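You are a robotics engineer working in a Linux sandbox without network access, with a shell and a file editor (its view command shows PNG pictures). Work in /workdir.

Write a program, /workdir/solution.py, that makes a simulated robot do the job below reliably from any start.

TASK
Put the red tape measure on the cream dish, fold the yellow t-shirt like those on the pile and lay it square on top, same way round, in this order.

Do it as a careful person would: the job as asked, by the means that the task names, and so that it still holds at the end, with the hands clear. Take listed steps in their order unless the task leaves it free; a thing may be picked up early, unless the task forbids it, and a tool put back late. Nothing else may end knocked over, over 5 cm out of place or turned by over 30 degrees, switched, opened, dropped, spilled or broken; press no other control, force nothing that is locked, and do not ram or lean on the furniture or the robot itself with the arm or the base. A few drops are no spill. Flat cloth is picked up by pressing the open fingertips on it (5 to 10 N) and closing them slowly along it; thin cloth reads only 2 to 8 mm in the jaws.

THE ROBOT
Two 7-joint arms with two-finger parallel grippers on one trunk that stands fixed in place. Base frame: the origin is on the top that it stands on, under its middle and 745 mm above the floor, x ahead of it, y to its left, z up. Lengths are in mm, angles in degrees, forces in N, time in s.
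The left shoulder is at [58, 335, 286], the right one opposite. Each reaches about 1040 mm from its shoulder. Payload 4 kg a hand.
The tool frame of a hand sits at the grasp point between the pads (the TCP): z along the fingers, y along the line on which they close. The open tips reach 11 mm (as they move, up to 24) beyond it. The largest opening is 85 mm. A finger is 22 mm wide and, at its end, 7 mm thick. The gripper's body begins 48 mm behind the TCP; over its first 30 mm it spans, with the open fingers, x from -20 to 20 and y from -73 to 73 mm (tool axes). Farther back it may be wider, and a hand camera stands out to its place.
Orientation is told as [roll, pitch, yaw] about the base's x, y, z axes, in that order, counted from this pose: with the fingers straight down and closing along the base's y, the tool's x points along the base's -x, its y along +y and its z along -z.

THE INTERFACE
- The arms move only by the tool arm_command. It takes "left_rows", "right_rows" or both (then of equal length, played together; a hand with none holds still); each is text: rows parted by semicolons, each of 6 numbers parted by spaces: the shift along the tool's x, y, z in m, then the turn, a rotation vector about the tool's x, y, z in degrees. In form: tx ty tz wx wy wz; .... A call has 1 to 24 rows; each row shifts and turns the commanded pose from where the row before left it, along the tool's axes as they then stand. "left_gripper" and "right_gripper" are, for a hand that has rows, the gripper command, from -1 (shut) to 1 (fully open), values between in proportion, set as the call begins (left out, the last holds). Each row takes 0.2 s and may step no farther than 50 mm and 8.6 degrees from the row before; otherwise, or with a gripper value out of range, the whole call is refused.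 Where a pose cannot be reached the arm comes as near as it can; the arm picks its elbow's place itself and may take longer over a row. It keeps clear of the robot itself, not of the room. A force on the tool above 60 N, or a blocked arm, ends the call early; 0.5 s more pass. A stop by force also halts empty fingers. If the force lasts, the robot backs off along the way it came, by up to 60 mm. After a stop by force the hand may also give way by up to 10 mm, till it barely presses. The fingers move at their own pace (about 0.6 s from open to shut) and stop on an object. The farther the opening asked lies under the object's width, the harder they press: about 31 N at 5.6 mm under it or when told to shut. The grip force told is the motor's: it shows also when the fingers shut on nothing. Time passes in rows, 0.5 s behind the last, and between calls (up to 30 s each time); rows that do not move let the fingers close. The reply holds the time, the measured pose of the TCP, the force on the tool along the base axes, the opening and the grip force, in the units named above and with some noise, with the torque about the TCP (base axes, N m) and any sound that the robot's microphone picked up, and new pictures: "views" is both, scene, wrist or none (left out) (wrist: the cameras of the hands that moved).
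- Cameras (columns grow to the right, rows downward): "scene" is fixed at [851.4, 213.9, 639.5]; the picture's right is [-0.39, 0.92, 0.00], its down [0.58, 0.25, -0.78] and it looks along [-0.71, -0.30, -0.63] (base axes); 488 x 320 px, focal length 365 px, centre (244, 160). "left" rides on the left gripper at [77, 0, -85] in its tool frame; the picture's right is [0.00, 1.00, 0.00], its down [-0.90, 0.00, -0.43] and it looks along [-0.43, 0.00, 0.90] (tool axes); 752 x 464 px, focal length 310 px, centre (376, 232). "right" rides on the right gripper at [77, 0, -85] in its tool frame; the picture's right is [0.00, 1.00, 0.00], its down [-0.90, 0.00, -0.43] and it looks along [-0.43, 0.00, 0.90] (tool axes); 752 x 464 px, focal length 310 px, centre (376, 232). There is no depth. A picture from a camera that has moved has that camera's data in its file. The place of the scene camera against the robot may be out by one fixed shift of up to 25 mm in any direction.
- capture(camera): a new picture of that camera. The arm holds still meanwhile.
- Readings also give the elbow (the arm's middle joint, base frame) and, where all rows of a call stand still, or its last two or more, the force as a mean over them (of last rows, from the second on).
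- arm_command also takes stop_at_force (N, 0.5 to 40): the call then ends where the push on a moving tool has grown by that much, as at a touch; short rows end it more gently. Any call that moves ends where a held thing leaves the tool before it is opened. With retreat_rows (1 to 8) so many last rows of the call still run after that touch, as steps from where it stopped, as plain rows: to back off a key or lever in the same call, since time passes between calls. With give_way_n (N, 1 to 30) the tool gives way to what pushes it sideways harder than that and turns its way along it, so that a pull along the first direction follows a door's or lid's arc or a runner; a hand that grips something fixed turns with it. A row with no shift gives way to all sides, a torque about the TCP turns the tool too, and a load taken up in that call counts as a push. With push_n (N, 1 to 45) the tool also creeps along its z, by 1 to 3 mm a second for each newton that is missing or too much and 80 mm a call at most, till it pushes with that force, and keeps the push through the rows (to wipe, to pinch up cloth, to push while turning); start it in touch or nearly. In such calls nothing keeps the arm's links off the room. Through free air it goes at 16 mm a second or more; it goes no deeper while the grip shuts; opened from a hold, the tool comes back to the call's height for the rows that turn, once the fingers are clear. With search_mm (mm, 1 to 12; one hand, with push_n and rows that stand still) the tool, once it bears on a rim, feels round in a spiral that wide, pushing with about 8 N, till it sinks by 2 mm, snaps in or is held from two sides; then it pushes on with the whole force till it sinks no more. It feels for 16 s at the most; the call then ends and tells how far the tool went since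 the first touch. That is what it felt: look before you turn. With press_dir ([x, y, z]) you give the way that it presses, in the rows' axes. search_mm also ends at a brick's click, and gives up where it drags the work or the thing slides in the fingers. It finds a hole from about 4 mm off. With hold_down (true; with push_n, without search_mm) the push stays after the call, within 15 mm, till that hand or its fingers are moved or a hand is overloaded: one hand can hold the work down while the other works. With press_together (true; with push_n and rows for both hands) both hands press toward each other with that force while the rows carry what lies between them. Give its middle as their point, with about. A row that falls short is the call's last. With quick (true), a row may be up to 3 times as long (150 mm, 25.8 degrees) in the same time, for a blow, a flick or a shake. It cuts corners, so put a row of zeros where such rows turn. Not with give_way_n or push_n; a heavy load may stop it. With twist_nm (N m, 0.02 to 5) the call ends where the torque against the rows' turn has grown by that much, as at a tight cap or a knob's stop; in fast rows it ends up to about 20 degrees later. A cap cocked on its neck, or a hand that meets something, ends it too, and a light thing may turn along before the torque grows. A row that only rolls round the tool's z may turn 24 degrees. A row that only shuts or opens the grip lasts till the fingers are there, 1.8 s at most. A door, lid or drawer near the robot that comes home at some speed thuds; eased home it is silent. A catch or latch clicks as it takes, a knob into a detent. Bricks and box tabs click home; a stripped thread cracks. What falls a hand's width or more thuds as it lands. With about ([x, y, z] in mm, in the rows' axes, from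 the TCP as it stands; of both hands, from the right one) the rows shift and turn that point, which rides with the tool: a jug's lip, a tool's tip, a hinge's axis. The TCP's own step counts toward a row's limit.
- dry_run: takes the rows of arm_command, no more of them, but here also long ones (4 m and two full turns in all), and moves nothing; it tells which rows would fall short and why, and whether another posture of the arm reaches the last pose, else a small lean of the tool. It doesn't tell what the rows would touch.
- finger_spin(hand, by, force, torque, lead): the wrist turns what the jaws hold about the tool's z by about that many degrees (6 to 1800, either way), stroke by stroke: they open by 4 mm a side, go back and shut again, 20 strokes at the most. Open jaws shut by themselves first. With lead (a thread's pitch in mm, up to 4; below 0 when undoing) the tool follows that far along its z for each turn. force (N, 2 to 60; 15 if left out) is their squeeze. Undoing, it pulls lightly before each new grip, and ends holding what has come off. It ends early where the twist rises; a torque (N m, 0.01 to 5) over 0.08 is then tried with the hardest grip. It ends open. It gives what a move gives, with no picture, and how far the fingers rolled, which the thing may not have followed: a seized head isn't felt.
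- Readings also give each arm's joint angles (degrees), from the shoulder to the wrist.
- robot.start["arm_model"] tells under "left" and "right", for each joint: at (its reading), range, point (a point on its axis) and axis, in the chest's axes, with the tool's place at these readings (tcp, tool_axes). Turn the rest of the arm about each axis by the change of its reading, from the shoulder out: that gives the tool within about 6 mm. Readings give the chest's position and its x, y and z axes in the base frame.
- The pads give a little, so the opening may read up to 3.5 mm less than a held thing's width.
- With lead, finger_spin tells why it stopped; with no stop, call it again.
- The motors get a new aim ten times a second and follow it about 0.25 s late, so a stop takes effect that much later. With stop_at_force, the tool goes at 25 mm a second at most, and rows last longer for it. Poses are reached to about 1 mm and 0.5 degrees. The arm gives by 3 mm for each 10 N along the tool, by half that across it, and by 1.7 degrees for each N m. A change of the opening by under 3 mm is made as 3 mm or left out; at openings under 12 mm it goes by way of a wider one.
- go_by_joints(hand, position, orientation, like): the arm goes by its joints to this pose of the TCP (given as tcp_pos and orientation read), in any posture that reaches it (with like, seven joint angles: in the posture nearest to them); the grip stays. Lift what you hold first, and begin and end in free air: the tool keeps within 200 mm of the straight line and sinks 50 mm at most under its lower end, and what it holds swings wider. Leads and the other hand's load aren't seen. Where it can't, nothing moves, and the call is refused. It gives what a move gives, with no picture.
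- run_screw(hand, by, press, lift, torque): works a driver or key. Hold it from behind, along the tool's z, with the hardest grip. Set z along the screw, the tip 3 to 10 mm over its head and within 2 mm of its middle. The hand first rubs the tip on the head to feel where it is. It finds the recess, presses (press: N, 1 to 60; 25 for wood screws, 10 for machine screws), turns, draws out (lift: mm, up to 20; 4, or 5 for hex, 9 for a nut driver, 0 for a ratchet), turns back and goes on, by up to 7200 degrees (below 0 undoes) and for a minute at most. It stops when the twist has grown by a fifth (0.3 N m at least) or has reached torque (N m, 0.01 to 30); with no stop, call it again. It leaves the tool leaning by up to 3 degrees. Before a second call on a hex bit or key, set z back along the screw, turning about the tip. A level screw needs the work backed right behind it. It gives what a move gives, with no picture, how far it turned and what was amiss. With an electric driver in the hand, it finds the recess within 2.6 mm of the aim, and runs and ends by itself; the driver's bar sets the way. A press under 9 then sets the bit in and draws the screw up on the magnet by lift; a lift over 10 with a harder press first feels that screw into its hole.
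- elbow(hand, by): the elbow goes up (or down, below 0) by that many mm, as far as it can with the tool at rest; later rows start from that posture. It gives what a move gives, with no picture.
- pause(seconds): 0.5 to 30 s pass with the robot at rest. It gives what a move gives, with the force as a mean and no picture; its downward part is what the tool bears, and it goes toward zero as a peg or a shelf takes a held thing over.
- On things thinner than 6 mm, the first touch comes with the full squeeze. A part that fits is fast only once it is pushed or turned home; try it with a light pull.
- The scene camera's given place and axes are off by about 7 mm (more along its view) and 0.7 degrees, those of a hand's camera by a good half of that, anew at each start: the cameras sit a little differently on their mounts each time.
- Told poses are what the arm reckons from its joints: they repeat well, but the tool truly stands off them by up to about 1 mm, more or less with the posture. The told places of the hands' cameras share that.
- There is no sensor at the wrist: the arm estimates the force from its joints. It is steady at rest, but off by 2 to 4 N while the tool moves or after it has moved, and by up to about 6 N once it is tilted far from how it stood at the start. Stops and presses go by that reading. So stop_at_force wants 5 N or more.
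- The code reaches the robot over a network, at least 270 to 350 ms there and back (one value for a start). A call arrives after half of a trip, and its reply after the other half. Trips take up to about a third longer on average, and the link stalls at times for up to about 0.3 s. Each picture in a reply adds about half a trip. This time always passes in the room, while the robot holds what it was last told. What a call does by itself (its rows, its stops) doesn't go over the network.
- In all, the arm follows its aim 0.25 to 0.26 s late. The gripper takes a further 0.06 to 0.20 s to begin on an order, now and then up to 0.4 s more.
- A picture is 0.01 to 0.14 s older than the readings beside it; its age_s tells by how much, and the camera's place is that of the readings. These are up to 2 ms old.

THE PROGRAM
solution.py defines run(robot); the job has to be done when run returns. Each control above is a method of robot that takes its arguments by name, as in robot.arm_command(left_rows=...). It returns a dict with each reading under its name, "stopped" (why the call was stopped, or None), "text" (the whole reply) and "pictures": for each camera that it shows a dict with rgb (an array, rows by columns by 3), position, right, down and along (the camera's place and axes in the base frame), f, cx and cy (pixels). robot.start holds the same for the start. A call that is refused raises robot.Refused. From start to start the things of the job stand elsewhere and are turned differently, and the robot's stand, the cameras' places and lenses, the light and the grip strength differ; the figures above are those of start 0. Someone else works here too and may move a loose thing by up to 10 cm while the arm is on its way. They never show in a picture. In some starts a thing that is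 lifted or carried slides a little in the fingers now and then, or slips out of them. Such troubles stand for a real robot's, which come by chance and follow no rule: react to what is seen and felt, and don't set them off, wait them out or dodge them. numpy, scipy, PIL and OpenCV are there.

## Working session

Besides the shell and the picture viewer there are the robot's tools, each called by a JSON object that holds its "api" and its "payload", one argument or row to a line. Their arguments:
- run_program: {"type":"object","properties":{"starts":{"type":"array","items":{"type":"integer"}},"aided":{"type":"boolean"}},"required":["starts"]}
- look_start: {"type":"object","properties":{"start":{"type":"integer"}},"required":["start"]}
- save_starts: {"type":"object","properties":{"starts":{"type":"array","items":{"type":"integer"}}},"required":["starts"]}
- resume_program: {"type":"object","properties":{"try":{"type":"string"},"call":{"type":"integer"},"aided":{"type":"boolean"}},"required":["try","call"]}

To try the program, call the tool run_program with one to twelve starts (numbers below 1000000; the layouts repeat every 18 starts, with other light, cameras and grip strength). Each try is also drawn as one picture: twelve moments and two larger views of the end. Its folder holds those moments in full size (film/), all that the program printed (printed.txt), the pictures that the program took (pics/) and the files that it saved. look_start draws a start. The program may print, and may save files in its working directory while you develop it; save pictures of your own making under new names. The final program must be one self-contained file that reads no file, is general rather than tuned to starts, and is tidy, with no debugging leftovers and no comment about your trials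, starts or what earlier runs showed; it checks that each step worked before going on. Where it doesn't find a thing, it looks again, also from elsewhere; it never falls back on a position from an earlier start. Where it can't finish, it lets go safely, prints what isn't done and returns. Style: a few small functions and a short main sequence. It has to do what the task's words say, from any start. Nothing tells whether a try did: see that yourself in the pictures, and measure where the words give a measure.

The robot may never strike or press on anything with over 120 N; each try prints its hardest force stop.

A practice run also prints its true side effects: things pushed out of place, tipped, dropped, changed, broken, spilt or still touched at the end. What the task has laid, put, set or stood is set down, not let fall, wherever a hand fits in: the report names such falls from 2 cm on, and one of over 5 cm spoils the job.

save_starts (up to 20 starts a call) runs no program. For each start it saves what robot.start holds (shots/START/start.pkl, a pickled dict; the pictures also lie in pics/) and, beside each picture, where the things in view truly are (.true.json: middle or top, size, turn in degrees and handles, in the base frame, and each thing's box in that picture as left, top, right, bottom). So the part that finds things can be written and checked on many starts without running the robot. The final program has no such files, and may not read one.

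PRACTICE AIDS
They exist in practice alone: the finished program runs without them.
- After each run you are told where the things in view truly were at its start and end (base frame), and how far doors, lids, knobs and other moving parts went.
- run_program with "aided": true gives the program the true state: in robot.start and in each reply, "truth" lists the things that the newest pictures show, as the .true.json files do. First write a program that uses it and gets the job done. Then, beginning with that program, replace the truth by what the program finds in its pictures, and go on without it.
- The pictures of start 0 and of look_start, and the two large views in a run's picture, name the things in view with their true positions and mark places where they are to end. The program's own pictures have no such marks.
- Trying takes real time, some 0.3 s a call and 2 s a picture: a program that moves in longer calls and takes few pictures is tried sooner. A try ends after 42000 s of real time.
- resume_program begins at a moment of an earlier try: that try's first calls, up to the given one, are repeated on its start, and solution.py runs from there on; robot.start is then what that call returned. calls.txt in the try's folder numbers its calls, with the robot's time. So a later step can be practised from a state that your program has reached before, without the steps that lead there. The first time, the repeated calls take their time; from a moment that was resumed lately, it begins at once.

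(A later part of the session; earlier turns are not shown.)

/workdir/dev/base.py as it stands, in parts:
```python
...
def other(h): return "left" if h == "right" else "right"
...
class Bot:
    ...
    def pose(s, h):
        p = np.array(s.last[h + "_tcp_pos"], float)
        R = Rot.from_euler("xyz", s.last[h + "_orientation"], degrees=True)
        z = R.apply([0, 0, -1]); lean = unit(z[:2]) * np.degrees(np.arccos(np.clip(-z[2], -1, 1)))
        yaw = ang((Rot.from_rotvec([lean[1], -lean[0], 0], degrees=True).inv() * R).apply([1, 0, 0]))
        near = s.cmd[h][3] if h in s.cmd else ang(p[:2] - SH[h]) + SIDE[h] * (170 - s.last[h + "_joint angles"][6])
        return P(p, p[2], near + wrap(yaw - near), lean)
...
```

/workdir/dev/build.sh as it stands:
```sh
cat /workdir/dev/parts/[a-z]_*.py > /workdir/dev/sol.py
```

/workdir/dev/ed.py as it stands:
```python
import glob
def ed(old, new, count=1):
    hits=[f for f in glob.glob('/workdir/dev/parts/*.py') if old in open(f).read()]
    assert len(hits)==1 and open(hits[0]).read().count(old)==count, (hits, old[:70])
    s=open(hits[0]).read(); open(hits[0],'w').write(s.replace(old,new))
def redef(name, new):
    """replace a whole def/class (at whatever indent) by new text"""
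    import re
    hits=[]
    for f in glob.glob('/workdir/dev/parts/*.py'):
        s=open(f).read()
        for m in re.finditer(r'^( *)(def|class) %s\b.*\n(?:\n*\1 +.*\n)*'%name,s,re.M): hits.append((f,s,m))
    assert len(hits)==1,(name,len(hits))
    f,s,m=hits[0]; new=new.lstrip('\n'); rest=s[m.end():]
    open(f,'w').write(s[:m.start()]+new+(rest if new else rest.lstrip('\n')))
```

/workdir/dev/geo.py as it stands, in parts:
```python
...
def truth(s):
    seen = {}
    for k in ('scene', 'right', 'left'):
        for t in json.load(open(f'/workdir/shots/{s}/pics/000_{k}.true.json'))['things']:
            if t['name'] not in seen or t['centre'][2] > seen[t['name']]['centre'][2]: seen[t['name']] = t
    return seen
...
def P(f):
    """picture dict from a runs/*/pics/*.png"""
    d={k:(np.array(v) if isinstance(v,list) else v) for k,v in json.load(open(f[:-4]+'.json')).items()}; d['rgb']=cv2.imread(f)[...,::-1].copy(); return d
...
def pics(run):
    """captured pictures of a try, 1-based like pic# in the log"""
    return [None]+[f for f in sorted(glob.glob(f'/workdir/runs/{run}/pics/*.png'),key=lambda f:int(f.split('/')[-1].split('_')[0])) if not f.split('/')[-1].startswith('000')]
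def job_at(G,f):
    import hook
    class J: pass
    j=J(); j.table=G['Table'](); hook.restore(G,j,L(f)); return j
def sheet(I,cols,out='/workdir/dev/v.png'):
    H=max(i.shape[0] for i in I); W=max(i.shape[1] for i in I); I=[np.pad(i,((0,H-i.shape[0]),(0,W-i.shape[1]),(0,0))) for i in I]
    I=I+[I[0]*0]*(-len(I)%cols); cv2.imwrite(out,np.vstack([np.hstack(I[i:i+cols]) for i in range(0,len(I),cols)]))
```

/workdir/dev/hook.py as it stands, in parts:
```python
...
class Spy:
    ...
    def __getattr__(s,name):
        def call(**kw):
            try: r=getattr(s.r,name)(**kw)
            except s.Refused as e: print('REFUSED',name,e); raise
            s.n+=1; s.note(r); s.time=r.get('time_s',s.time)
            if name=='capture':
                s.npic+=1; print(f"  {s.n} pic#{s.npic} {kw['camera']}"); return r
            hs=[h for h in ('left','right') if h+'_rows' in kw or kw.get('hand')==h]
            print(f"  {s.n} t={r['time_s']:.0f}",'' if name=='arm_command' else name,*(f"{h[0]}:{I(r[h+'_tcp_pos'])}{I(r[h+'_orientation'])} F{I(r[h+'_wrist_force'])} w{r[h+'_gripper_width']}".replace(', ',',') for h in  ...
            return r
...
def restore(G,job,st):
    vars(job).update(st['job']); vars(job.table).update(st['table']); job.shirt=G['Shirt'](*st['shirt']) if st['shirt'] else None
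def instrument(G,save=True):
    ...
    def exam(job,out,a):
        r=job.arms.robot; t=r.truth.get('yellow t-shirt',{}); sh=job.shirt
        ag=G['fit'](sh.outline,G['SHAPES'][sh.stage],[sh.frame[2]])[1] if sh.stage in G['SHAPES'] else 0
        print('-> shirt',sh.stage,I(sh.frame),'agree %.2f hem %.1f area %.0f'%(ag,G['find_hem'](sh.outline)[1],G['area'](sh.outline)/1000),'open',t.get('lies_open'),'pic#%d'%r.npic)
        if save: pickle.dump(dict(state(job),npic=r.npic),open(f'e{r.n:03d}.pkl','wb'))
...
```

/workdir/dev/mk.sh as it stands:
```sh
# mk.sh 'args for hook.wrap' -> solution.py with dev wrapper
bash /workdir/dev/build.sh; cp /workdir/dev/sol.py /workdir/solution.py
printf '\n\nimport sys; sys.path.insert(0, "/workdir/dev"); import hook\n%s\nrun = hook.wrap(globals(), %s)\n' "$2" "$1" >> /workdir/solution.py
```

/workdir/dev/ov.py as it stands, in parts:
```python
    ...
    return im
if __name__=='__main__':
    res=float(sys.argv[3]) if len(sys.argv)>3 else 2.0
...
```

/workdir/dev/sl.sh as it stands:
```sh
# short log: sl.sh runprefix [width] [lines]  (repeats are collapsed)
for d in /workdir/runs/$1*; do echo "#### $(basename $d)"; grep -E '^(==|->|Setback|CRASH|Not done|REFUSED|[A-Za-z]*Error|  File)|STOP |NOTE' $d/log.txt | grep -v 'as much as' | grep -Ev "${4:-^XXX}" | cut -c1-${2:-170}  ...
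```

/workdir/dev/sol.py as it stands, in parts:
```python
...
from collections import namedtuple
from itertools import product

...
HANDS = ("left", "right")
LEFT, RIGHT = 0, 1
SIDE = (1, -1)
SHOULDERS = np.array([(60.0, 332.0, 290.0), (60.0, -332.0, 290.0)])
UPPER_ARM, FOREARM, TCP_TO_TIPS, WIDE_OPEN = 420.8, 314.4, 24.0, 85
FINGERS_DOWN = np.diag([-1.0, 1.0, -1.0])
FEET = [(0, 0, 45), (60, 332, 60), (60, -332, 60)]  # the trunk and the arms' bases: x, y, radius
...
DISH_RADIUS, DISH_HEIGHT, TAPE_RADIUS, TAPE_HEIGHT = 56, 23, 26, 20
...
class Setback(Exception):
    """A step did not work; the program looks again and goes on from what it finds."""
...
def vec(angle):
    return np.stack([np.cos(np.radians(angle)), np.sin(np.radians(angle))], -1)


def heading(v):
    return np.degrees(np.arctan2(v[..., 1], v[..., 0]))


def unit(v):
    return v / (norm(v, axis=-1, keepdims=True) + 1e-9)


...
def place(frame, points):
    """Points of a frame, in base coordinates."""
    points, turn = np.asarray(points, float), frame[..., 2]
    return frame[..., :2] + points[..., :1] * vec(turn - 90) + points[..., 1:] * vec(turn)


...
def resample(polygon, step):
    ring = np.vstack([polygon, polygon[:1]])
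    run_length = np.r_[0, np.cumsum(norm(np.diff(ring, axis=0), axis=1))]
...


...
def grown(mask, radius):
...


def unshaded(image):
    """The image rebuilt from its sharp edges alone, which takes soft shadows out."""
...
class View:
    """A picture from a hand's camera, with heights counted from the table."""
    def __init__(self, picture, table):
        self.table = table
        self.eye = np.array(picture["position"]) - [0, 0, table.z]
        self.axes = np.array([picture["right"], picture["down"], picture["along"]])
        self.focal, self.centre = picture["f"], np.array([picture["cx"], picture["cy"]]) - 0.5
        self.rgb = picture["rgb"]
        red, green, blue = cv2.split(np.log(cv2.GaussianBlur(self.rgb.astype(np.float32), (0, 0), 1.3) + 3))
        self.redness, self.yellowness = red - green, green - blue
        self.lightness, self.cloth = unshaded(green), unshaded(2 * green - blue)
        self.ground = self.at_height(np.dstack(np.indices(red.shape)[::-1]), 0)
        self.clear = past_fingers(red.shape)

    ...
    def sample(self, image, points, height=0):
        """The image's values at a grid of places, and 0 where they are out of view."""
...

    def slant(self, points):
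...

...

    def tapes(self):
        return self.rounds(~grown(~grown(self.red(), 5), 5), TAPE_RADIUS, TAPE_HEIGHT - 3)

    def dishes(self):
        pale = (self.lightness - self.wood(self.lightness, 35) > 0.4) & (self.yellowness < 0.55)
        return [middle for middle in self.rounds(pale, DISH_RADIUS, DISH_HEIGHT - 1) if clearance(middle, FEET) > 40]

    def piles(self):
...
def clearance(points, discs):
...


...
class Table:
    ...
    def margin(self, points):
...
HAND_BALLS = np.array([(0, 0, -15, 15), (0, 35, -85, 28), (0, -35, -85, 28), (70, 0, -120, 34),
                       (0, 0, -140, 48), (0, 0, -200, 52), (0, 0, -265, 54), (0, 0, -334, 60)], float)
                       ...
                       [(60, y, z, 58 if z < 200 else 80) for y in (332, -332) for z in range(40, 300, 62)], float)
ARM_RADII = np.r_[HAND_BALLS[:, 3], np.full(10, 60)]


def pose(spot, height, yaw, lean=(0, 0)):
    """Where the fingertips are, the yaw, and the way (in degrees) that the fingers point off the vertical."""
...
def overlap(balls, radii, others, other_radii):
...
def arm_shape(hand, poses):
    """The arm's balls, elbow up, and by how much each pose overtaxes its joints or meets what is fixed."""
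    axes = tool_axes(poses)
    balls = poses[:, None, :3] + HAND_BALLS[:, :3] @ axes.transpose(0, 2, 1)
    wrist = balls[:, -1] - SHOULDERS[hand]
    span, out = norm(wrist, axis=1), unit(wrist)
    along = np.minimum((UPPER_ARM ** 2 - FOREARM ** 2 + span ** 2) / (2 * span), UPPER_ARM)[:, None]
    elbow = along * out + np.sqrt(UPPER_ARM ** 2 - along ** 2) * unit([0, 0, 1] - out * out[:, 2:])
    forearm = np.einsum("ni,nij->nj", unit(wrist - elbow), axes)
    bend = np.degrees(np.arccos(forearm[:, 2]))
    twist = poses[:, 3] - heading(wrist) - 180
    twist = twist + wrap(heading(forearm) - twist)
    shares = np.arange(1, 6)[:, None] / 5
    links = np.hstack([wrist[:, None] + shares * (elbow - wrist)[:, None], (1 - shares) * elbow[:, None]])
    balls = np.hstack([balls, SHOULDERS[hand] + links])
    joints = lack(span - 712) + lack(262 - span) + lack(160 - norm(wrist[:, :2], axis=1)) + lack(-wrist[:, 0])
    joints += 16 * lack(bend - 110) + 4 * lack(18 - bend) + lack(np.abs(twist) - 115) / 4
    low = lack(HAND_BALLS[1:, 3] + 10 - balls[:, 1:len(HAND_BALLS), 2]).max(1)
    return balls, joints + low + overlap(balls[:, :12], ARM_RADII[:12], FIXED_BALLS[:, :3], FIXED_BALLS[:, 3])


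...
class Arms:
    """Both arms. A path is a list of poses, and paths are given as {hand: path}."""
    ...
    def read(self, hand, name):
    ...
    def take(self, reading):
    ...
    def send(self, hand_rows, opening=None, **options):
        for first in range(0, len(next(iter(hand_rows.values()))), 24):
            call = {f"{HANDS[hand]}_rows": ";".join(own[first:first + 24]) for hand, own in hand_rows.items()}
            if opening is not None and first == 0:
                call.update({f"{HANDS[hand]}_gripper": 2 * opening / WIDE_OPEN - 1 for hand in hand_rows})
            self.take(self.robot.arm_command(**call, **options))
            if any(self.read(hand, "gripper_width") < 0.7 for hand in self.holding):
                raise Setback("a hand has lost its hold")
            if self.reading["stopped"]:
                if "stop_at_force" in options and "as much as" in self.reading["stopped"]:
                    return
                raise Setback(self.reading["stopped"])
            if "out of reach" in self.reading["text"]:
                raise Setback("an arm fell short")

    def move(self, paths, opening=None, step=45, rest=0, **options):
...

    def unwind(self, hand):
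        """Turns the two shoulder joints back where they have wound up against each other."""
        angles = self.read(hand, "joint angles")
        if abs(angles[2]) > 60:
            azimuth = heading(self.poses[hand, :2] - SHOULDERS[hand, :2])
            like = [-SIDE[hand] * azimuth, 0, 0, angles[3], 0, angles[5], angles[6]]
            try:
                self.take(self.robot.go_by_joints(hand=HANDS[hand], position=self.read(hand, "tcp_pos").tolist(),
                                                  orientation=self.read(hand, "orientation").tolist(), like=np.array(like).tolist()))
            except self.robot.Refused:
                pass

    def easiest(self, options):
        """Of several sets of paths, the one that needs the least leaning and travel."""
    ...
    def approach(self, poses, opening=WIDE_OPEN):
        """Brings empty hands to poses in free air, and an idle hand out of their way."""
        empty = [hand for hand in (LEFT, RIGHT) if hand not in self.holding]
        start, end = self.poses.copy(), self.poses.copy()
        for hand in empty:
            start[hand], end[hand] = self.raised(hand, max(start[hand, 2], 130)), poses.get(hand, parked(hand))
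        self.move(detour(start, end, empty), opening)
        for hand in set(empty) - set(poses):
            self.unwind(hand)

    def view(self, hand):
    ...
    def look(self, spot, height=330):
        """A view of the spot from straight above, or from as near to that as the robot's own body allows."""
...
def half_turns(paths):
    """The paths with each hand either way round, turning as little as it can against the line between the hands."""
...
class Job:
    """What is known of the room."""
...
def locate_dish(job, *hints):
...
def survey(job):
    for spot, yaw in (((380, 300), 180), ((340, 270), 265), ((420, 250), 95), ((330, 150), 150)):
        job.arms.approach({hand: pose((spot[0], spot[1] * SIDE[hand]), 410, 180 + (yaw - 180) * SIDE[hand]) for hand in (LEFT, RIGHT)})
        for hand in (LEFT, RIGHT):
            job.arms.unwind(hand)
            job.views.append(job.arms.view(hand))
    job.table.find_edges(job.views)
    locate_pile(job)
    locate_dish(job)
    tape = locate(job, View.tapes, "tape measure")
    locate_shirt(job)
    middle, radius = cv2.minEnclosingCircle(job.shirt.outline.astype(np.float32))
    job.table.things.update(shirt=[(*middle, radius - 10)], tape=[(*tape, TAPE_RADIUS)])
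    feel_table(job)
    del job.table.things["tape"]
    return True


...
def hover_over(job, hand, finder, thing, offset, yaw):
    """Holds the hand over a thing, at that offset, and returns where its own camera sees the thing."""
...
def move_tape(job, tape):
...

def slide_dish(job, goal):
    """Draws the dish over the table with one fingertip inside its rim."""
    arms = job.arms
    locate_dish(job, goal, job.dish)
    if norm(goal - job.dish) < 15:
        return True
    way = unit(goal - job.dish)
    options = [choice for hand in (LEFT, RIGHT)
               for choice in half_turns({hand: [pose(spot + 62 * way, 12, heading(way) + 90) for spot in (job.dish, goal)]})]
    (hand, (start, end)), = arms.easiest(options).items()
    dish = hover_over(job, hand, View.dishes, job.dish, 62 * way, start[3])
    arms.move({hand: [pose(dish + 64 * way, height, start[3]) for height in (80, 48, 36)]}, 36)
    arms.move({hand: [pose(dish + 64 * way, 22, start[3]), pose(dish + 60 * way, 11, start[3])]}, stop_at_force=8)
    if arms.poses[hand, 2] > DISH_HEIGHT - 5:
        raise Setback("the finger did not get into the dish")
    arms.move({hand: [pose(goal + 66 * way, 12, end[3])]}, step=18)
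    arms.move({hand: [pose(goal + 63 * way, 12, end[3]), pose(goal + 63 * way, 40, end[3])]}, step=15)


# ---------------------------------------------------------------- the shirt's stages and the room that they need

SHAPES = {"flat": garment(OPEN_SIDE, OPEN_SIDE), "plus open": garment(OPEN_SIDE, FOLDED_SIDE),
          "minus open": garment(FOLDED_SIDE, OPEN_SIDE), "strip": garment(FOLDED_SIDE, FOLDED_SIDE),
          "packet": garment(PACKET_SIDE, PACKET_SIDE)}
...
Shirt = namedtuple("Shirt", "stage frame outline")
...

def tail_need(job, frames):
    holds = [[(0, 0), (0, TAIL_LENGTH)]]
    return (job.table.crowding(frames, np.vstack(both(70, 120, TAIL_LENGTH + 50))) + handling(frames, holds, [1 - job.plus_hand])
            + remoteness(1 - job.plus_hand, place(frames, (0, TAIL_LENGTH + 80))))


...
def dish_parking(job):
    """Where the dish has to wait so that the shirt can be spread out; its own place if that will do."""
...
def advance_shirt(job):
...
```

View /workdir/dev/v.png

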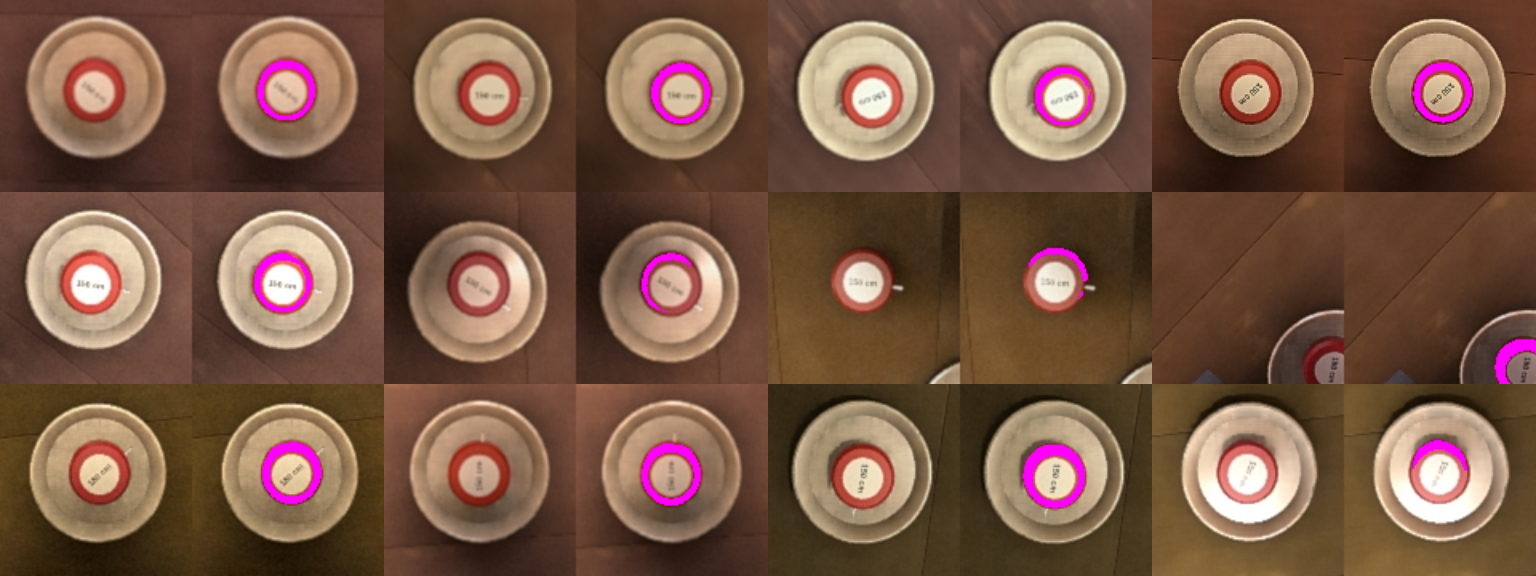

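```bash
cd /workdir/dev; python3 - <<'E'
from ed import *
redef('rounds','''
    def rounds(self, image, radius, height, least_step):
        """The middle of the round thing of that size, if there is one, at whose rim the image steps down all around."""
        cell, band = 2.0, 7
        grid = self.eye[:2] + np.dstack(np.mgrid[-500:500:cell, -500:500:cell])
        plan, offsets = self.sample(image, grid, height), cell * np.dstack(np.mgrid[-34:35, -34:35])
        rim, sectors, steps = norm(offsets, axis=-1) - radius, heading(offsets) % 360 // 30, []
        for sector in range(12):
            inner, outer = ((sectors == sector) & (np.abs(rim - side * band / 2) < band / 2) for side in (-1, 1))
            steps.append(cv2.filter2D(plan, -1, inner / inner.sum() - outer / outer.sum()))
        whole = ~grown(self.sample(self.clear, grid, height) < 0.5, int(radius / cell)) & (self.table.margin(grid) > 0)
        step = np.sort(steps, 0)[1:7].mean(0) * whole * (clearance(grid, FEET) > radius - 10)
        self.step=step.max()
        return [grid[step == step.max()][0]] if step.max() > least_step else []
''')
redef('tapes','''
    def tapes(self):
        return self.rounds(self.redness - np.maximum(self.yellowness, 0.2) / 2, TAPE_RADIUS, TAPE_HEIGHT - 5, 0.0)
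''')
redef('dishes','''
    def dishes(self):
        return self.rounds(self.paleness, DISH_RADIUS, DISH_HEIGHT - 1, 0.0)
''')
ed("self.lightness, self.cloth = unshaded(green), unshaded(2 * green - blue)","self.paleness, self.cloth = blue, unshaded(2 * green - blue)")
E
bash build.sh; cat > t5.py <<'E'
import sys, glob, time; sys.path.insert(0,'/workdir/dev')
from sol import *
from geo import *
END={0:(345,204),1:(337,218),2:(434,379),3:(351,139),4:(311,269),5:(333,55),7:(139,54),10:(39,201),13:(348,122),15:(308,456),17:(502,-159)}
for s in END:
    run=f'024_start{s}'; log=open(f'/workdir/runs/{run}/log.txt').read(); tr=truth(s)
    j=job_at(globals(),sorted(glob.glob(f'/workdir/runs/{run}/s*.pkl'))[-1]); m=re.search(r'== move_tape.*?pic#(\d+)',log,re.S); n=int(m[1]) if m else 999
    R={}; t0=time.time()
    for i,f in list(enumerate(pics(run)))[1:24]:
        v=View(P(f),j.table)
        for k,fn,t in (('tape',v.tapes,tr['red tape measure']['centre'][:2] if i<=n else END[s]),('dish',v.dishes,tr['cream dish']['centre'][:2])):
            c=fn(); ok=c and norm(c[0]-t)<16
            R.setdefault(k+(' F' if not ok else ' near' if v.slant(c[0])<0.4 else ' far'),[]).append(v.step)
            if not ok and v.slant(np.array(t))<0.3 and i>8: print('  missed',k,i,v.step)
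    print(s,'%.1f'%((time.time()-t0)/23),*[f"| {k} {len(a)} {min(a):.2f}-{max(a):.2f}" for k,a in sorted(R.items())])
E
python3 t5.py
```

```text
0 0.4 | dish F 6 0.04-0.10 | dish far 7 0.09-0.70 | dish near 10 0.64-0.77 | tape F 11 0.03-0.25 | tape far 6 0.23-0.50 | tape near 6 0.40-0.70
1 0.4 | dish F 5 0.04-0.11 | dish far 8 0.66-0.80 | dish near 10 0.72-0.83 | tape F 9 0.04-0.62 | tape far 3 0.10-0.43 | tape near 11 0.16-0.65
2 0.4 | dish F 8 0.05-0.12 | dish far 7 0.70-0.82 | dish near 8 0.76-0.86 | tape F 6 0.03-0.20 | tape far 9 0.11-0.39 | tape near 8 0.15-0.56
3 0.4 | dish F 10 0.04-0.11 | dish far 4 0.30-0.99 | dish near 9 0.88-1.00 | tape F 9 0.20-0.32 | tape far 6 0.14-0.70 | tape near 8 0.10-0.68
4 0.4 | dish F 7 0.04-0.11 | dish far 6 0.69-0.82 | dish near 10 0.71-0.82 | tape F 9 0.03-0.31 | tape far 4 0.29-0.58 | tape near 10 0.47-0.66
  missed dish 11 0.060010504
  missed dish 15 0.08497288
5 0.4 | dish F 5 0.06-0.10 | dish far 7 0.62-0.81 | dish near 11 0.63-0.84 | tape F 3 0.03-0.21 | tape far 10 0.14-0.52 | tape near 10 0.37-0.50
  missed dish 17 0.1009582
7 0.4 | dish F 10 0.06-0.14 | dish far 12 0.09-0.96 | dish near 1 0.84-0.84 | tape F 11 0.02-0.22 | tape far 7 0.22-0.39 | tape near 5 0.30-0.47
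10 0.4 | dish F 5 0.05-0.10 | dish far 9 0.75-0.93 | dish near 5 0.79-0.93 | tape F 3 0.03-0.04 | tape far 5 0.32-0.49 | tape near 11 0.27-0.75
13 0.4 | dish F 6 0.04-0.10 | dish far 9 0.23-0.65 | dish near 8 0.51-0.64 | tape F 11 0.03-0.28 | tape far 4 0.27-0.51 | tape near 8 0.37-0.59
15 0.4 | dish F 7 0.05-0.24 | dish far 6 0.85-1.03 | dish near 6 0.79-0.95 | tape F 5 0.02-0.03 | tape far 4 0.23-0.33 | tape near 10 0.36-0.70
17 0.4 | dish F 7 0.04-0.12 | dish far 7 0.78-1.18 | dish near 9 0.60-1.01 | tape F 6 0.02-0.31 | tape far 10 0.14-0.72 | tape near 7 0.41-0.62
```

```bash
cd /workdir/dev; python3 - <<'E'
from ed import *
ed("np.maximum(self.yellowness, 0.2) / 2","self.yellowness.clip(max=0.7) / 2")
E
bash build.sh; sed -i "s/,('dish',v.dishes,tr\['cream dish'\]\['centre'\]\[:2\]))/,)/; s/if not ok and v.slant(np.array(t))<0.3 and i>8: print('  missed',k,i,v.step)/if (v.slant(np.array(t))<0.4 and v.step<0.25 and ok) or (not ok and v.step>0.2): print('  odd',ok,i,'%.2f'%v.step,c,project(P(f),[*t,10])[0].round())/" t5.py; python3 t5.py
```

```text
0 0.2 | tape F 11 0.03-0.18 | tape far 6 0.26-0.51 | tape near 6 0.37-0.72
  odd False 2 0.35 [array([457.6, 116.7])] [110.  88.]
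  odd True 7 0.19 [array([441.9, 101.9])] [368.  40.]
  odd False 20 0.55 [array([322.7, 229.2])] [383. 253.]
  odd False 21 0.54 [array([323.5, 228.8])] [366. 261.]
  odd False 22 0.63 [array([328., 232.])] [229. 211.]
1 0.2 | tape F 7 0.02-0.63 | tape far 5 0.11-0.56 | tape near 11 0.19-0.67
  odd True 7 0.17 [array([324.1,  71.7])] [421. 111.]
2 0.2 | tape F 6 0.03-0.16 | tape far 9 0.12-0.40 | tape near 8 0.17-0.54
  odd True 6 0.22 [array([ 369.5, -100.3])] [331.  24.]
  odd True 8 0.10 [array([369.8, -99. ])] [359.  94.]
  odd False 9 0.20 [array([ 358.1, -105.2])] [638. 261.]
3 0.2 | tape F 8 0.11-0.20 | tape far 7 0.14-0.70 | tape near 8 0.10-0.68
  odd False 3 0.22 [array([654.1, 244.8])] [375.  12.]
  odd False 9 0.23 [array([624.6, 246. ])] [306. 296.]
4 0.2 | tape F 9 0.03-0.23 | tape far 4 0.30-0.59 | tape near 10 0.46-0.66
5 0.2 | tape F 3 0.03-0.17 | tape far 10 0.18-0.54 | tape near 10 0.36-0.51
7 0.2 | tape F 11 0.02-0.19 | tape far 7 0.22-0.39 | tape near 5 0.31-0.47
10 0.2 | tape F 3 0.02-0.03 | tape far 5 0.41-0.55 | tape near 11 0.37-0.84
13 0.2 | tape F 11 0.03-0.20 | tape far 4 0.27-0.51 | tape near 8 0.37-0.59
15 0.2 | tape F 5 0.02-0.02 | tape far 4 0.24-0.33 | tape near 10 0.37-0.70
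  odd False 9 0.22 [array([ 132.8, -451.1])] [289. 327.]
  odd False 10 0.21 [array([ 110. , -177.3])] [384. 367.]
  odd False 13 0.22 [array([ 111.4, -176.3])] [383. 367.]
  odd False 14 0.22 [array([ 110.3, -176.3])] [384. 368.]
17 0.2 | tape F 6 0.02-0.22 | tape far 10 0.19-0.80 | tape near 7 0.42-0.68
```

```bash
cd /workdir/dev; python3 - <<'E'
from ed import *
ed("(clearance(grid, FEET) > radius - 10)","(clearance(grid, FEET + self.table.things.get(\"pile\", [])) > radius - 10)")
E
bash build.sh; sed -i 's/not ok and v.step>0.2/not ok and v.step>0.12 and norm(c[0]-t)>40/; s/<0.25 and ok/<0.0 and ok/' t5.py; python3 t5.py; python3 - <<'E'
import sys; sys.path.insert(0,'/workdir/dev')
from geo import *
I=[]
for s,i,(x,y) in ((1,7,(368,40)),(2,7,(421,111)),(3,8,(359,94)),(3,6,(331,40))):
    I.append(cv2.resize(cv2.imread(pics(f'024_start{s}')[i])[y-40:y+40,x-40:x+40],None,fx=3,fy=3))
for s,i in ((5,11),(7,17)): I.append(cv2.resize(cv2.imread(pics(f'024_start{s}')[i])[:400,176:576],(240,240)))
sheet(I,6)
E
```

```text
0 0.3 | tape F 11 0.03-0.06 | tape far 6 0.26-0.51 | tape near 6 0.37-0.72
1 0.3 | tape F 6 0.02-0.63 | tape far 5 0.11-0.56 | tape near 12 0.11-0.67
2 0.3 | tape F 5 0.03-0.06 | tape far 10 0.12-0.40 | tape near 8 0.17-0.54
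3 0.3 | tape F 7 0.03-0.20 | tape far 8 0.07-0.70 | tape near 8 0.10-0.68
4 0.3 | tape F 8 0.03-0.09 | tape far 5 0.14-0.59 | tape near 10 0.46-0.66
5 0.3 | tape F 3 0.02-0.05 | tape far 10 0.18-0.54 | tape near 10 0.36-0.51
7 0.3 | tape F 11 0.01-0.07 | tape far 7 0.22-0.39 | tape near 5 0.31-0.47
10 0.2 | tape F 3 0.02-0.03 | tape far 5 0.41-0.55 | tape near 11 0.37-0.84
13 0.3 | tape F 9 0.02-0.05 | tape far 6 0.11-0.51 | tape near 8 0.37-0.59
15 0.2 | tape F 5 0.02-0.02 | tape far 4 0.24-0.33 | tape near 10 0.37-0.70
17 0.3 | tape F 6 0.02-0.22 | tape far 10 0.19-0.80 | tape near 7 0.42-0.68
```

View /workdir/dev/v.png

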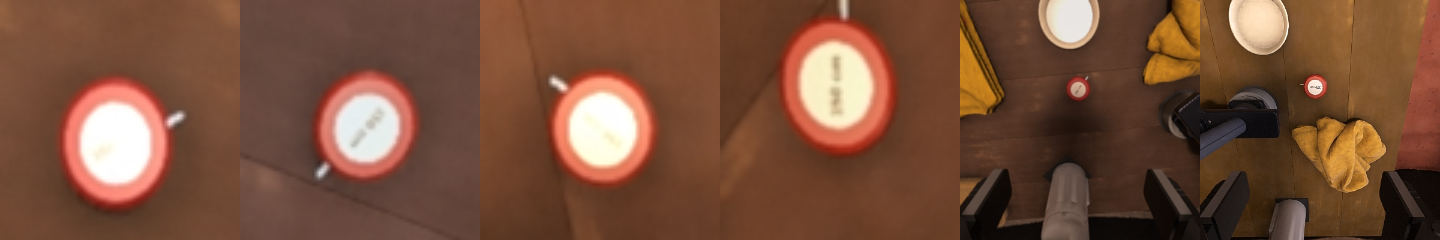

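```bash
cd /workdir/dev; python3 - <<'E'
from ed import *
ed("self.rounds(self.redness - self.yellowness.clip(max=0.7) / 2, TAPE_RADIUS, TAPE_HEIGHT - 5, 0.0)","self.rounds(self.redness + (self.paleness - self.yellowness.clip(max=0.7)) / 4, TAPE_RADIUS, TAPE_HEIGHT - 5, 0.0)")
E
bash build.sh; python3 t5.py
```

```text
0 0.3 | tape F 11 0.02-0.08 | tape far 6 0.30-0.43 | tape near 6 0.25-0.73
1 0.3 | tape F 7 0.02-0.50 | tape far 4 0.19-0.51 | tape near 12 0.24-0.70
2 0.3 | tape F 5 0.03-0.06 | tape far 10 0.19-0.33 | tape near 8 0.28-0.53
3 0.3 | tape F 6 0.05-0.07 | tape far 9 0.17-0.52 | tape near 8 0.24-0.60
4 0.3 | tape F 8 0.02-0.05 | tape far 5 0.21-0.44 | tape near 10 0.33-0.64
5 0.3 | tape F 2 0.03-0.03 | tape far 11 0.04-0.53 | tape near 10 0.26-0.53
7 0.3 | tape F 11 0.02-0.07 | tape far 7 0.28-0.43 | tape near 5 0.41-0.52
10 0.2 | tape F 3 0.04-0.04 | tape far 5 0.35-0.59 | tape near 11 0.46-0.87
13 0.3 | tape F 8 0.02-0.07 | tape far 7 0.04-0.43 | tape near 8 0.39-0.51
15 0.2 | tape F 5 0.02-0.05 | tape far 4 0.26-0.46 | tape near 10 0.40-0.79
17 0.3 | tape F 4 0.02-0.25 | tape far 12 0.22-0.63 | tape near 7 0.28-0.68
```

```bash
cd /workdir/dev; python3 - <<'E'
from ed import *
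ed("TAPE_HEIGHT - 5, 0.0)","TAPE_HEIGHT - 5, 0.15)")
ed("DISH_HEIGHT - 1, 0.0)","DISH_HEIGHT - 1, 0.33)")
ed("        self.step=step.max()\n","")
redef('unwind','''
    def unwind(self, hand):
        """Brings the elbow back up, and the shoulder's joints back where they have wound up against each other."""
        angles = self.read(hand, "joint angles")
        balls = arm_shape(hand, self.poses[[hand]])[0][0]
        if abs(angles[2]) > 50 or norm(self.read(hand, "elbow") - balls[ELBOW]) > 50:
            azimuth = heading(balls[WRIST] - SHOULDERS[hand])
            tilt = np.degrees((balls[ELBOW] - SHOULDERS[hand])[:2] @ vec(azimuth) / UPPER_ARM)
            like = np.array([-SIDE[hand] * azimuth, tilt, 0, angles[3], 0, angles[5], angles[6]])
            here = {"position": self.read(hand, "tcp_pos").tolist(), "orientation": self.read(hand, "orientation").tolist()}
            with suppress(self.robot.Refused):
                self.take(self.robot.go_by_joints(hand=HANDS[hand], like=like.tolist(), **here))
''')
ed("ARM_RADII = np.r_[HAND_BALLS[:, 3], np.full(10, 60)]\n","ARM_RADII = np.r_[HAND_BALLS[:, 3], np.full(10, 60)]\nWRIST, ELBOW = 7, 12\n")
ed("overlap(balls[:, :12], ARM_RADII[:12],","overlap(balls[:, :ELBOW], ARM_RADII[:ELBOW],")
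ed("from itertools import product","from contextlib import suppress\nfrom itertools import product")
ed("        for hand in set(empty) - set(poses):\n","        for hand in empty:\n")
ed('''            job.arms.unwind(hand)
            job.views.append(job.arms.view(hand))''','''            job.views.append(job.arms.view(hand))''')
redef('slide_dish','''
def slide_dish(job, goal):
    """Pushes the dish over the table, with its rim between the open fingers."""
    arms = job.arms
    locate_dish(job, job.dish)
    if norm(goal - job.dish) < 18:
        return True
    way = unit(goal - job.dish)
    options = [choice for hand in (LEFT, RIGHT)
               for choice in half_turns({hand: [pose(spot - 65 * way, 9, heading(way)) for spot in (job.dish, goal)]})]
    (hand, path), = arms.easiest(options).items()
    yaw = path[0, 3]
    behind = hover_over(job, hand, View.dishes, job.dish, -20 * way, yaw) - 72 * way
    arms.move({hand: [pose(behind, height, yaw) for height in (100, 55, 36)]}, 60)
    arms.move({hand: [pose(behind, 9, yaw)]}, stop_at_force=8)
    if arms.poses[hand, 2] > DISH_HEIGHT - 6:
        raise Setback("the fingers came down on something")
    job.dish = goal
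    arms.move({hand: [pose(goal - back * way, 9, yaw) for back in (58, 70)]}, step=16)
''')
E
python3 - <<'E'
s=open('/workdir/dev/hook.py').read()
s=s.replace("""w{r[h+'_gripper_width']}".replace""","""w{r[h+'_gripper_width']} q{I(np.array(r[h+'_joint angles'])[[0,1,2,6]])}".replace""")
s=s.replace("except s.Refused as e: print('REFUSED',name,e); raise","except s.Refused as e: print('REFUSED',name,e); s.n+=1; raise")
open('/workdir/dev/hook.py','w').write(s)
E
cat > fake.py <<'E'
# kinematic fake: runs the cloth steps with ideal perception, reports costs / setbacks
import sys,glob,time,traceback; sys.path.insert(0,'/workdir/dev')
import sol, hook; from sol import *; from geo import L, truth
I=hook.I
class Fake:
    class Refused(Exception): pass
    def __init__(s):
        s.p={'left':np.array([320,420,340.]),'right':np.array([320,-420,340.])}; s.R={h:Rotation.from_euler('z',180,degrees=True).as_matrix()@FINGERS_DOWN for h in HANDS}; s.w={h:85 for h in HANDS}; s.t=0; s.start=s.reading(); s.lean=0
    def reading(s,stopped=None):
        d={'stopped':stopped,'text':''}
        for h in HANDS: d.update({h+'_tcp_pos':s.p[h].copy(),h+'_orientation':Rotation.from_matrix(s.R[h]@FINGERS_DOWN).as_euler('xyz',degrees=True),h+'_gripper_width':max(s.w[h],7),h+'_joint angles':np.zeros(7),h+'_wrist_force':np.zeros(3)})
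        return d
    def arm_command(s,**k):
        rs={h:np.array([[float(x) for x in r.split()] for r in k[h+'_rows'].split(';')]) for h in HANDS if h+'_rows' in k}; s.t+=0.85
        for i in range(len(next(iter(rs.values())))):
            for h,r in rs.items():
                assert len(r)<=24 and norm(r[i,:3])<=.05 and norm(r[i,3:])<=8.6,r[i]
                s.p[h]+=s.R[h]@r[i,:3]*1000; s.R[h]=s.R[h]@Rotation.from_rotvec(r[i,3:],degrees=True).as_matrix(); s.lean=max(s.lean,np.degrees(np.arccos(min(1,-s.R[h][2,2]))))
                if h+'_gripper' in k: assert abs(k[h+'_gripper'])<=1; s.w[h]=(k[h+'_gripper']+1)*42.5
            s.t+=0.2
            if 'stop_at_force' in k and len(rs)==2 and norm(s.p['left']-s.p['right'])>450: return s.reading('as much as')
        return s.reading()
def main(st):
    job=Job(Fake()); hook.restore(vars(sol),job,st); job.arms.take(job.arms.robot.start); Arms.unwind=lambda *a:None
    return job
last={}
def site_(job,need,f=sol.site):
    out=f(job,need); last[need.__name__]=out[0]; log.append(f'{need.__name__[:-5]}{I(out[0])}:{out[1]:.0f}'.replace(' ','')); return out
class V:
    def cloths(s,h=0): return [(resample(place(last['tail_need'],[(0,400),(60,300),(0,100),(-60,300)]),2),None)]
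def examine_(job,frame,spots=((0,110),(0,350)),stages=()):
    for sp in spots: job.arms.look(place(frame,sp))
    st=stages[0] if stages else 'hem out' if len(spots)==1 else 'flat'
    job.shirt=Shirt(st,frame,resample(place(frame,SHAPES.get(st,SHAPES['flat'])),2))
sol.site=site_; sol.examine=examine_; Arms.view=lambda s,h:V(); sol.locate_pile=lambda job,*a:job.arms.look(a[0]); sol.edge_near=lambda o,g,s:g
def wrapstep(n):
    f=getattr(sol,n)
    def g(job,*a):
        r=job.arms.robot; r.lean=0; t=r.t; out=f(job,*a)
        if out is not False: log.append(f'{n}({r.t-t:.0f}s,L{r.lean:.0f})')
        return out
    setattr(sol,n,g)
for n in 'draw_out lay_by_sleeves lay_flat make_room fold_side fold_in_half lay_on_pile'.split(): wrapstep(n)
if __name__=='__main__':
  for s in map(int,sys.argv[1:]):
    fs=sorted(glob.glob(f'/workdir/runs/*_start{s}/s*_move_tape.pkl'))
    if not fs: continue
    log=[]; t0=time.time(); job=main(L(fs[-1]))
    try:
        park=dish_parking(job); log=[f'park{I(park-job.dish)}']; job.table.things['dish']=[(*park,56)]
        for i in range(12):
            if advance_shirt(job): break
    except Setback as e: log.append('SETBACK '+str(e)+' '+str([f'{f.name}:{f.lineno}' for f in traceback.extract_tb(e.__traceback__) if 'sol' in f.filename]))
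    print(s,'t=%.0f cpu=%.0f'%(job.arms.robot.t,time.time()-t0),*log,flush=True)
E
bash build.sh; (python3 fake.py 0 1 2 3 4 & python3 fake.py 5 10 11 13 15 17; wait) 2>&1 | cut -c1-420; grep -h "joint" ../runs/024_start0/printed.txt | head -2
```

```text
0 t=187 cpu=6 park[137, 301] tail[673,-47,140]:0 draw_out(33s,L18) hem_out[147,267,320]:0 lay_by_sleeves(20s,L12) flat[488,-102,132]:2 lay_flat(30s,L23) fold_side(23s,L7) fold_side(23s,L19) fold_in_half(23s,L21) lay_on_pile(34s,L31)
5 t=229 cpu=8 park[-165, 457] tail[416,-174,120]:0 draw_out(33s,L16) hem_out[43,163,328]:7 lay_by_sleeves(17s,L16) flat[420,-162,126]:9 lay_flat(30s,L23) fold_side(23s,L6) make_room(24s,L9) fold_side(22s,L15) make_room(25s,L12) fold_in_half(23s,L26) lay_on_pile(32s,L20)
1 t=190 cpu=6 park[75, 224] tail[522,90,180]:0 draw_out(34s,L8) hem_out[75,179,328]:0 lay_by_sleeves(19s,L9) flat[476,-134,129]:2 lay_flat(31s,L25) fold_side(23s,L4) fold_side(28s,L20) fold_in_half(24s,L19) lay_on_pile(33s,L21)
10 t=261 cpu=10 park[0, 0] tail[233,-559,80]:0 draw_out(34s,L10) hem_out[-14,-323,0]:3 lay_by_sleeves(19s,L9) flat[396,154,248]:14 lay_flat(33s,L23) fold_side(23s,L14) make_room(23s,L12) fold_side(24s,L6) make_room(22s,L8) make_room(22s,L15) fold_in_half(22s,L19) lay_on_pile(38s,L31)
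2 t=215 cpu=7 park[0, 0] tail[550,-63,160]:0 draw_out(33s,L6) hem_out[75,175,326]:0 lay_by_sleeves(20s,L8) flat[412,-166,117]:5 lay_flat(30s,L25) fold_side(25s,L4) make_room(24s,L8) fold_side(27s,L21) fold_in_half(23s,L20) lay_on_pile(32s,L21)
3 t=185 cpu=6 park[12, 341] tail[590,17,160]:0 draw_out(33s,L12) hem_out[74,187,330]:0 lay_by_sleeves(20s,L12) flat[488,-118,130]:1 lay_flat(31s,L25) fold_side(23s,L6) fold_side(23s,L18) fold_in_half(24s,L19) lay_on_pile(32s,L22)
11 t=208 cpu=8 park[108, 311] tail[562,50,180]:0 draw_out(33s,L5) hem_out[83,211,332]:0 lay_by_sleeves(19s,L9) flat[488,-106,132]:5 lay_flat(32s,L24) fold_side(23s,L7) fold_side(23s,L18) make_room(23s,L9) fold_in_half(22s,L21) lay_on_pile(34s,L26)
4 t=215 cpu=8 park[80, 225] tail[416,-214,120]:0 draw_out(34s,L17) hem_out[79,203,330]:0 lay_by_sleeves(21s,L17) flat[476,-114,130]:5 lay_flat(31s,L24) fold_side(23s,L6) fold_side(28s,L24) make_room(22s,L9) fold_in_half(23s,L24) lay_on_pile(33s,L27)
13 t=235 cpu=10 park[133, 430] tail[550,-23,160]:0 draw_out(33s,L10) hem_out[131,347,312]:0 lay_by_sleeves(19s,L11) flat[484,-102,132]:5 lay_flat(31s,L23) fold_side(23s,L7) fold_side(23s,L18) make_room(23s,L10) make_room(22s,L13) fold_in_half(26s,L19) lay_on_pile(35s,L32)
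15 t=238 cpu=9 park[0, 0] tail[496,-94,120]:0 draw_out(31s,L18) hem_out[172,386,303]:0 lay_by_sleeves(17s,L10) flat[468,-102,124]:5 lay_flat(30s,L23) fold_side(25s,L7) fold_side(27s,L15) make_room(23s,L12) make_room(23s,L13) fold_in_half(26s,L16) lay_on_pile(37s,L35)
17 t=197 cpu=6 park[139, -303] tail[593,307,220]:0 draw_out(37s,L4) hem_out[147,-247,40]:0 lay_by_sleeves(20s,L11) flat[211,111,318]:0 lay_flat(33s,L6) fold_side(23s,L5) fold_side(22s,L4) fold_in_half(22s,L13) lay_on_pile(39s,L75)
```

```bash
cd /workdir; python3 - <<'E'
s=open('/workdir/dev/hook.py').read()
s=s.replace("""'open',t.get('lies_open'),'pic#%d'%r.npic)""","""'open',t.get('lies_open'),'pic#%d'%r.npic,str(I(G['local'](sh.frame,np.array(t['own_corners'])))).replace(' ','') if 'own_corners' in t and sh.stage!='crumpled' else '')""")
open('/workdir/dev/hook.py','w').write(s)
E
bash dev/mk.sh 'limit=420'
```

```text
(no output)
```

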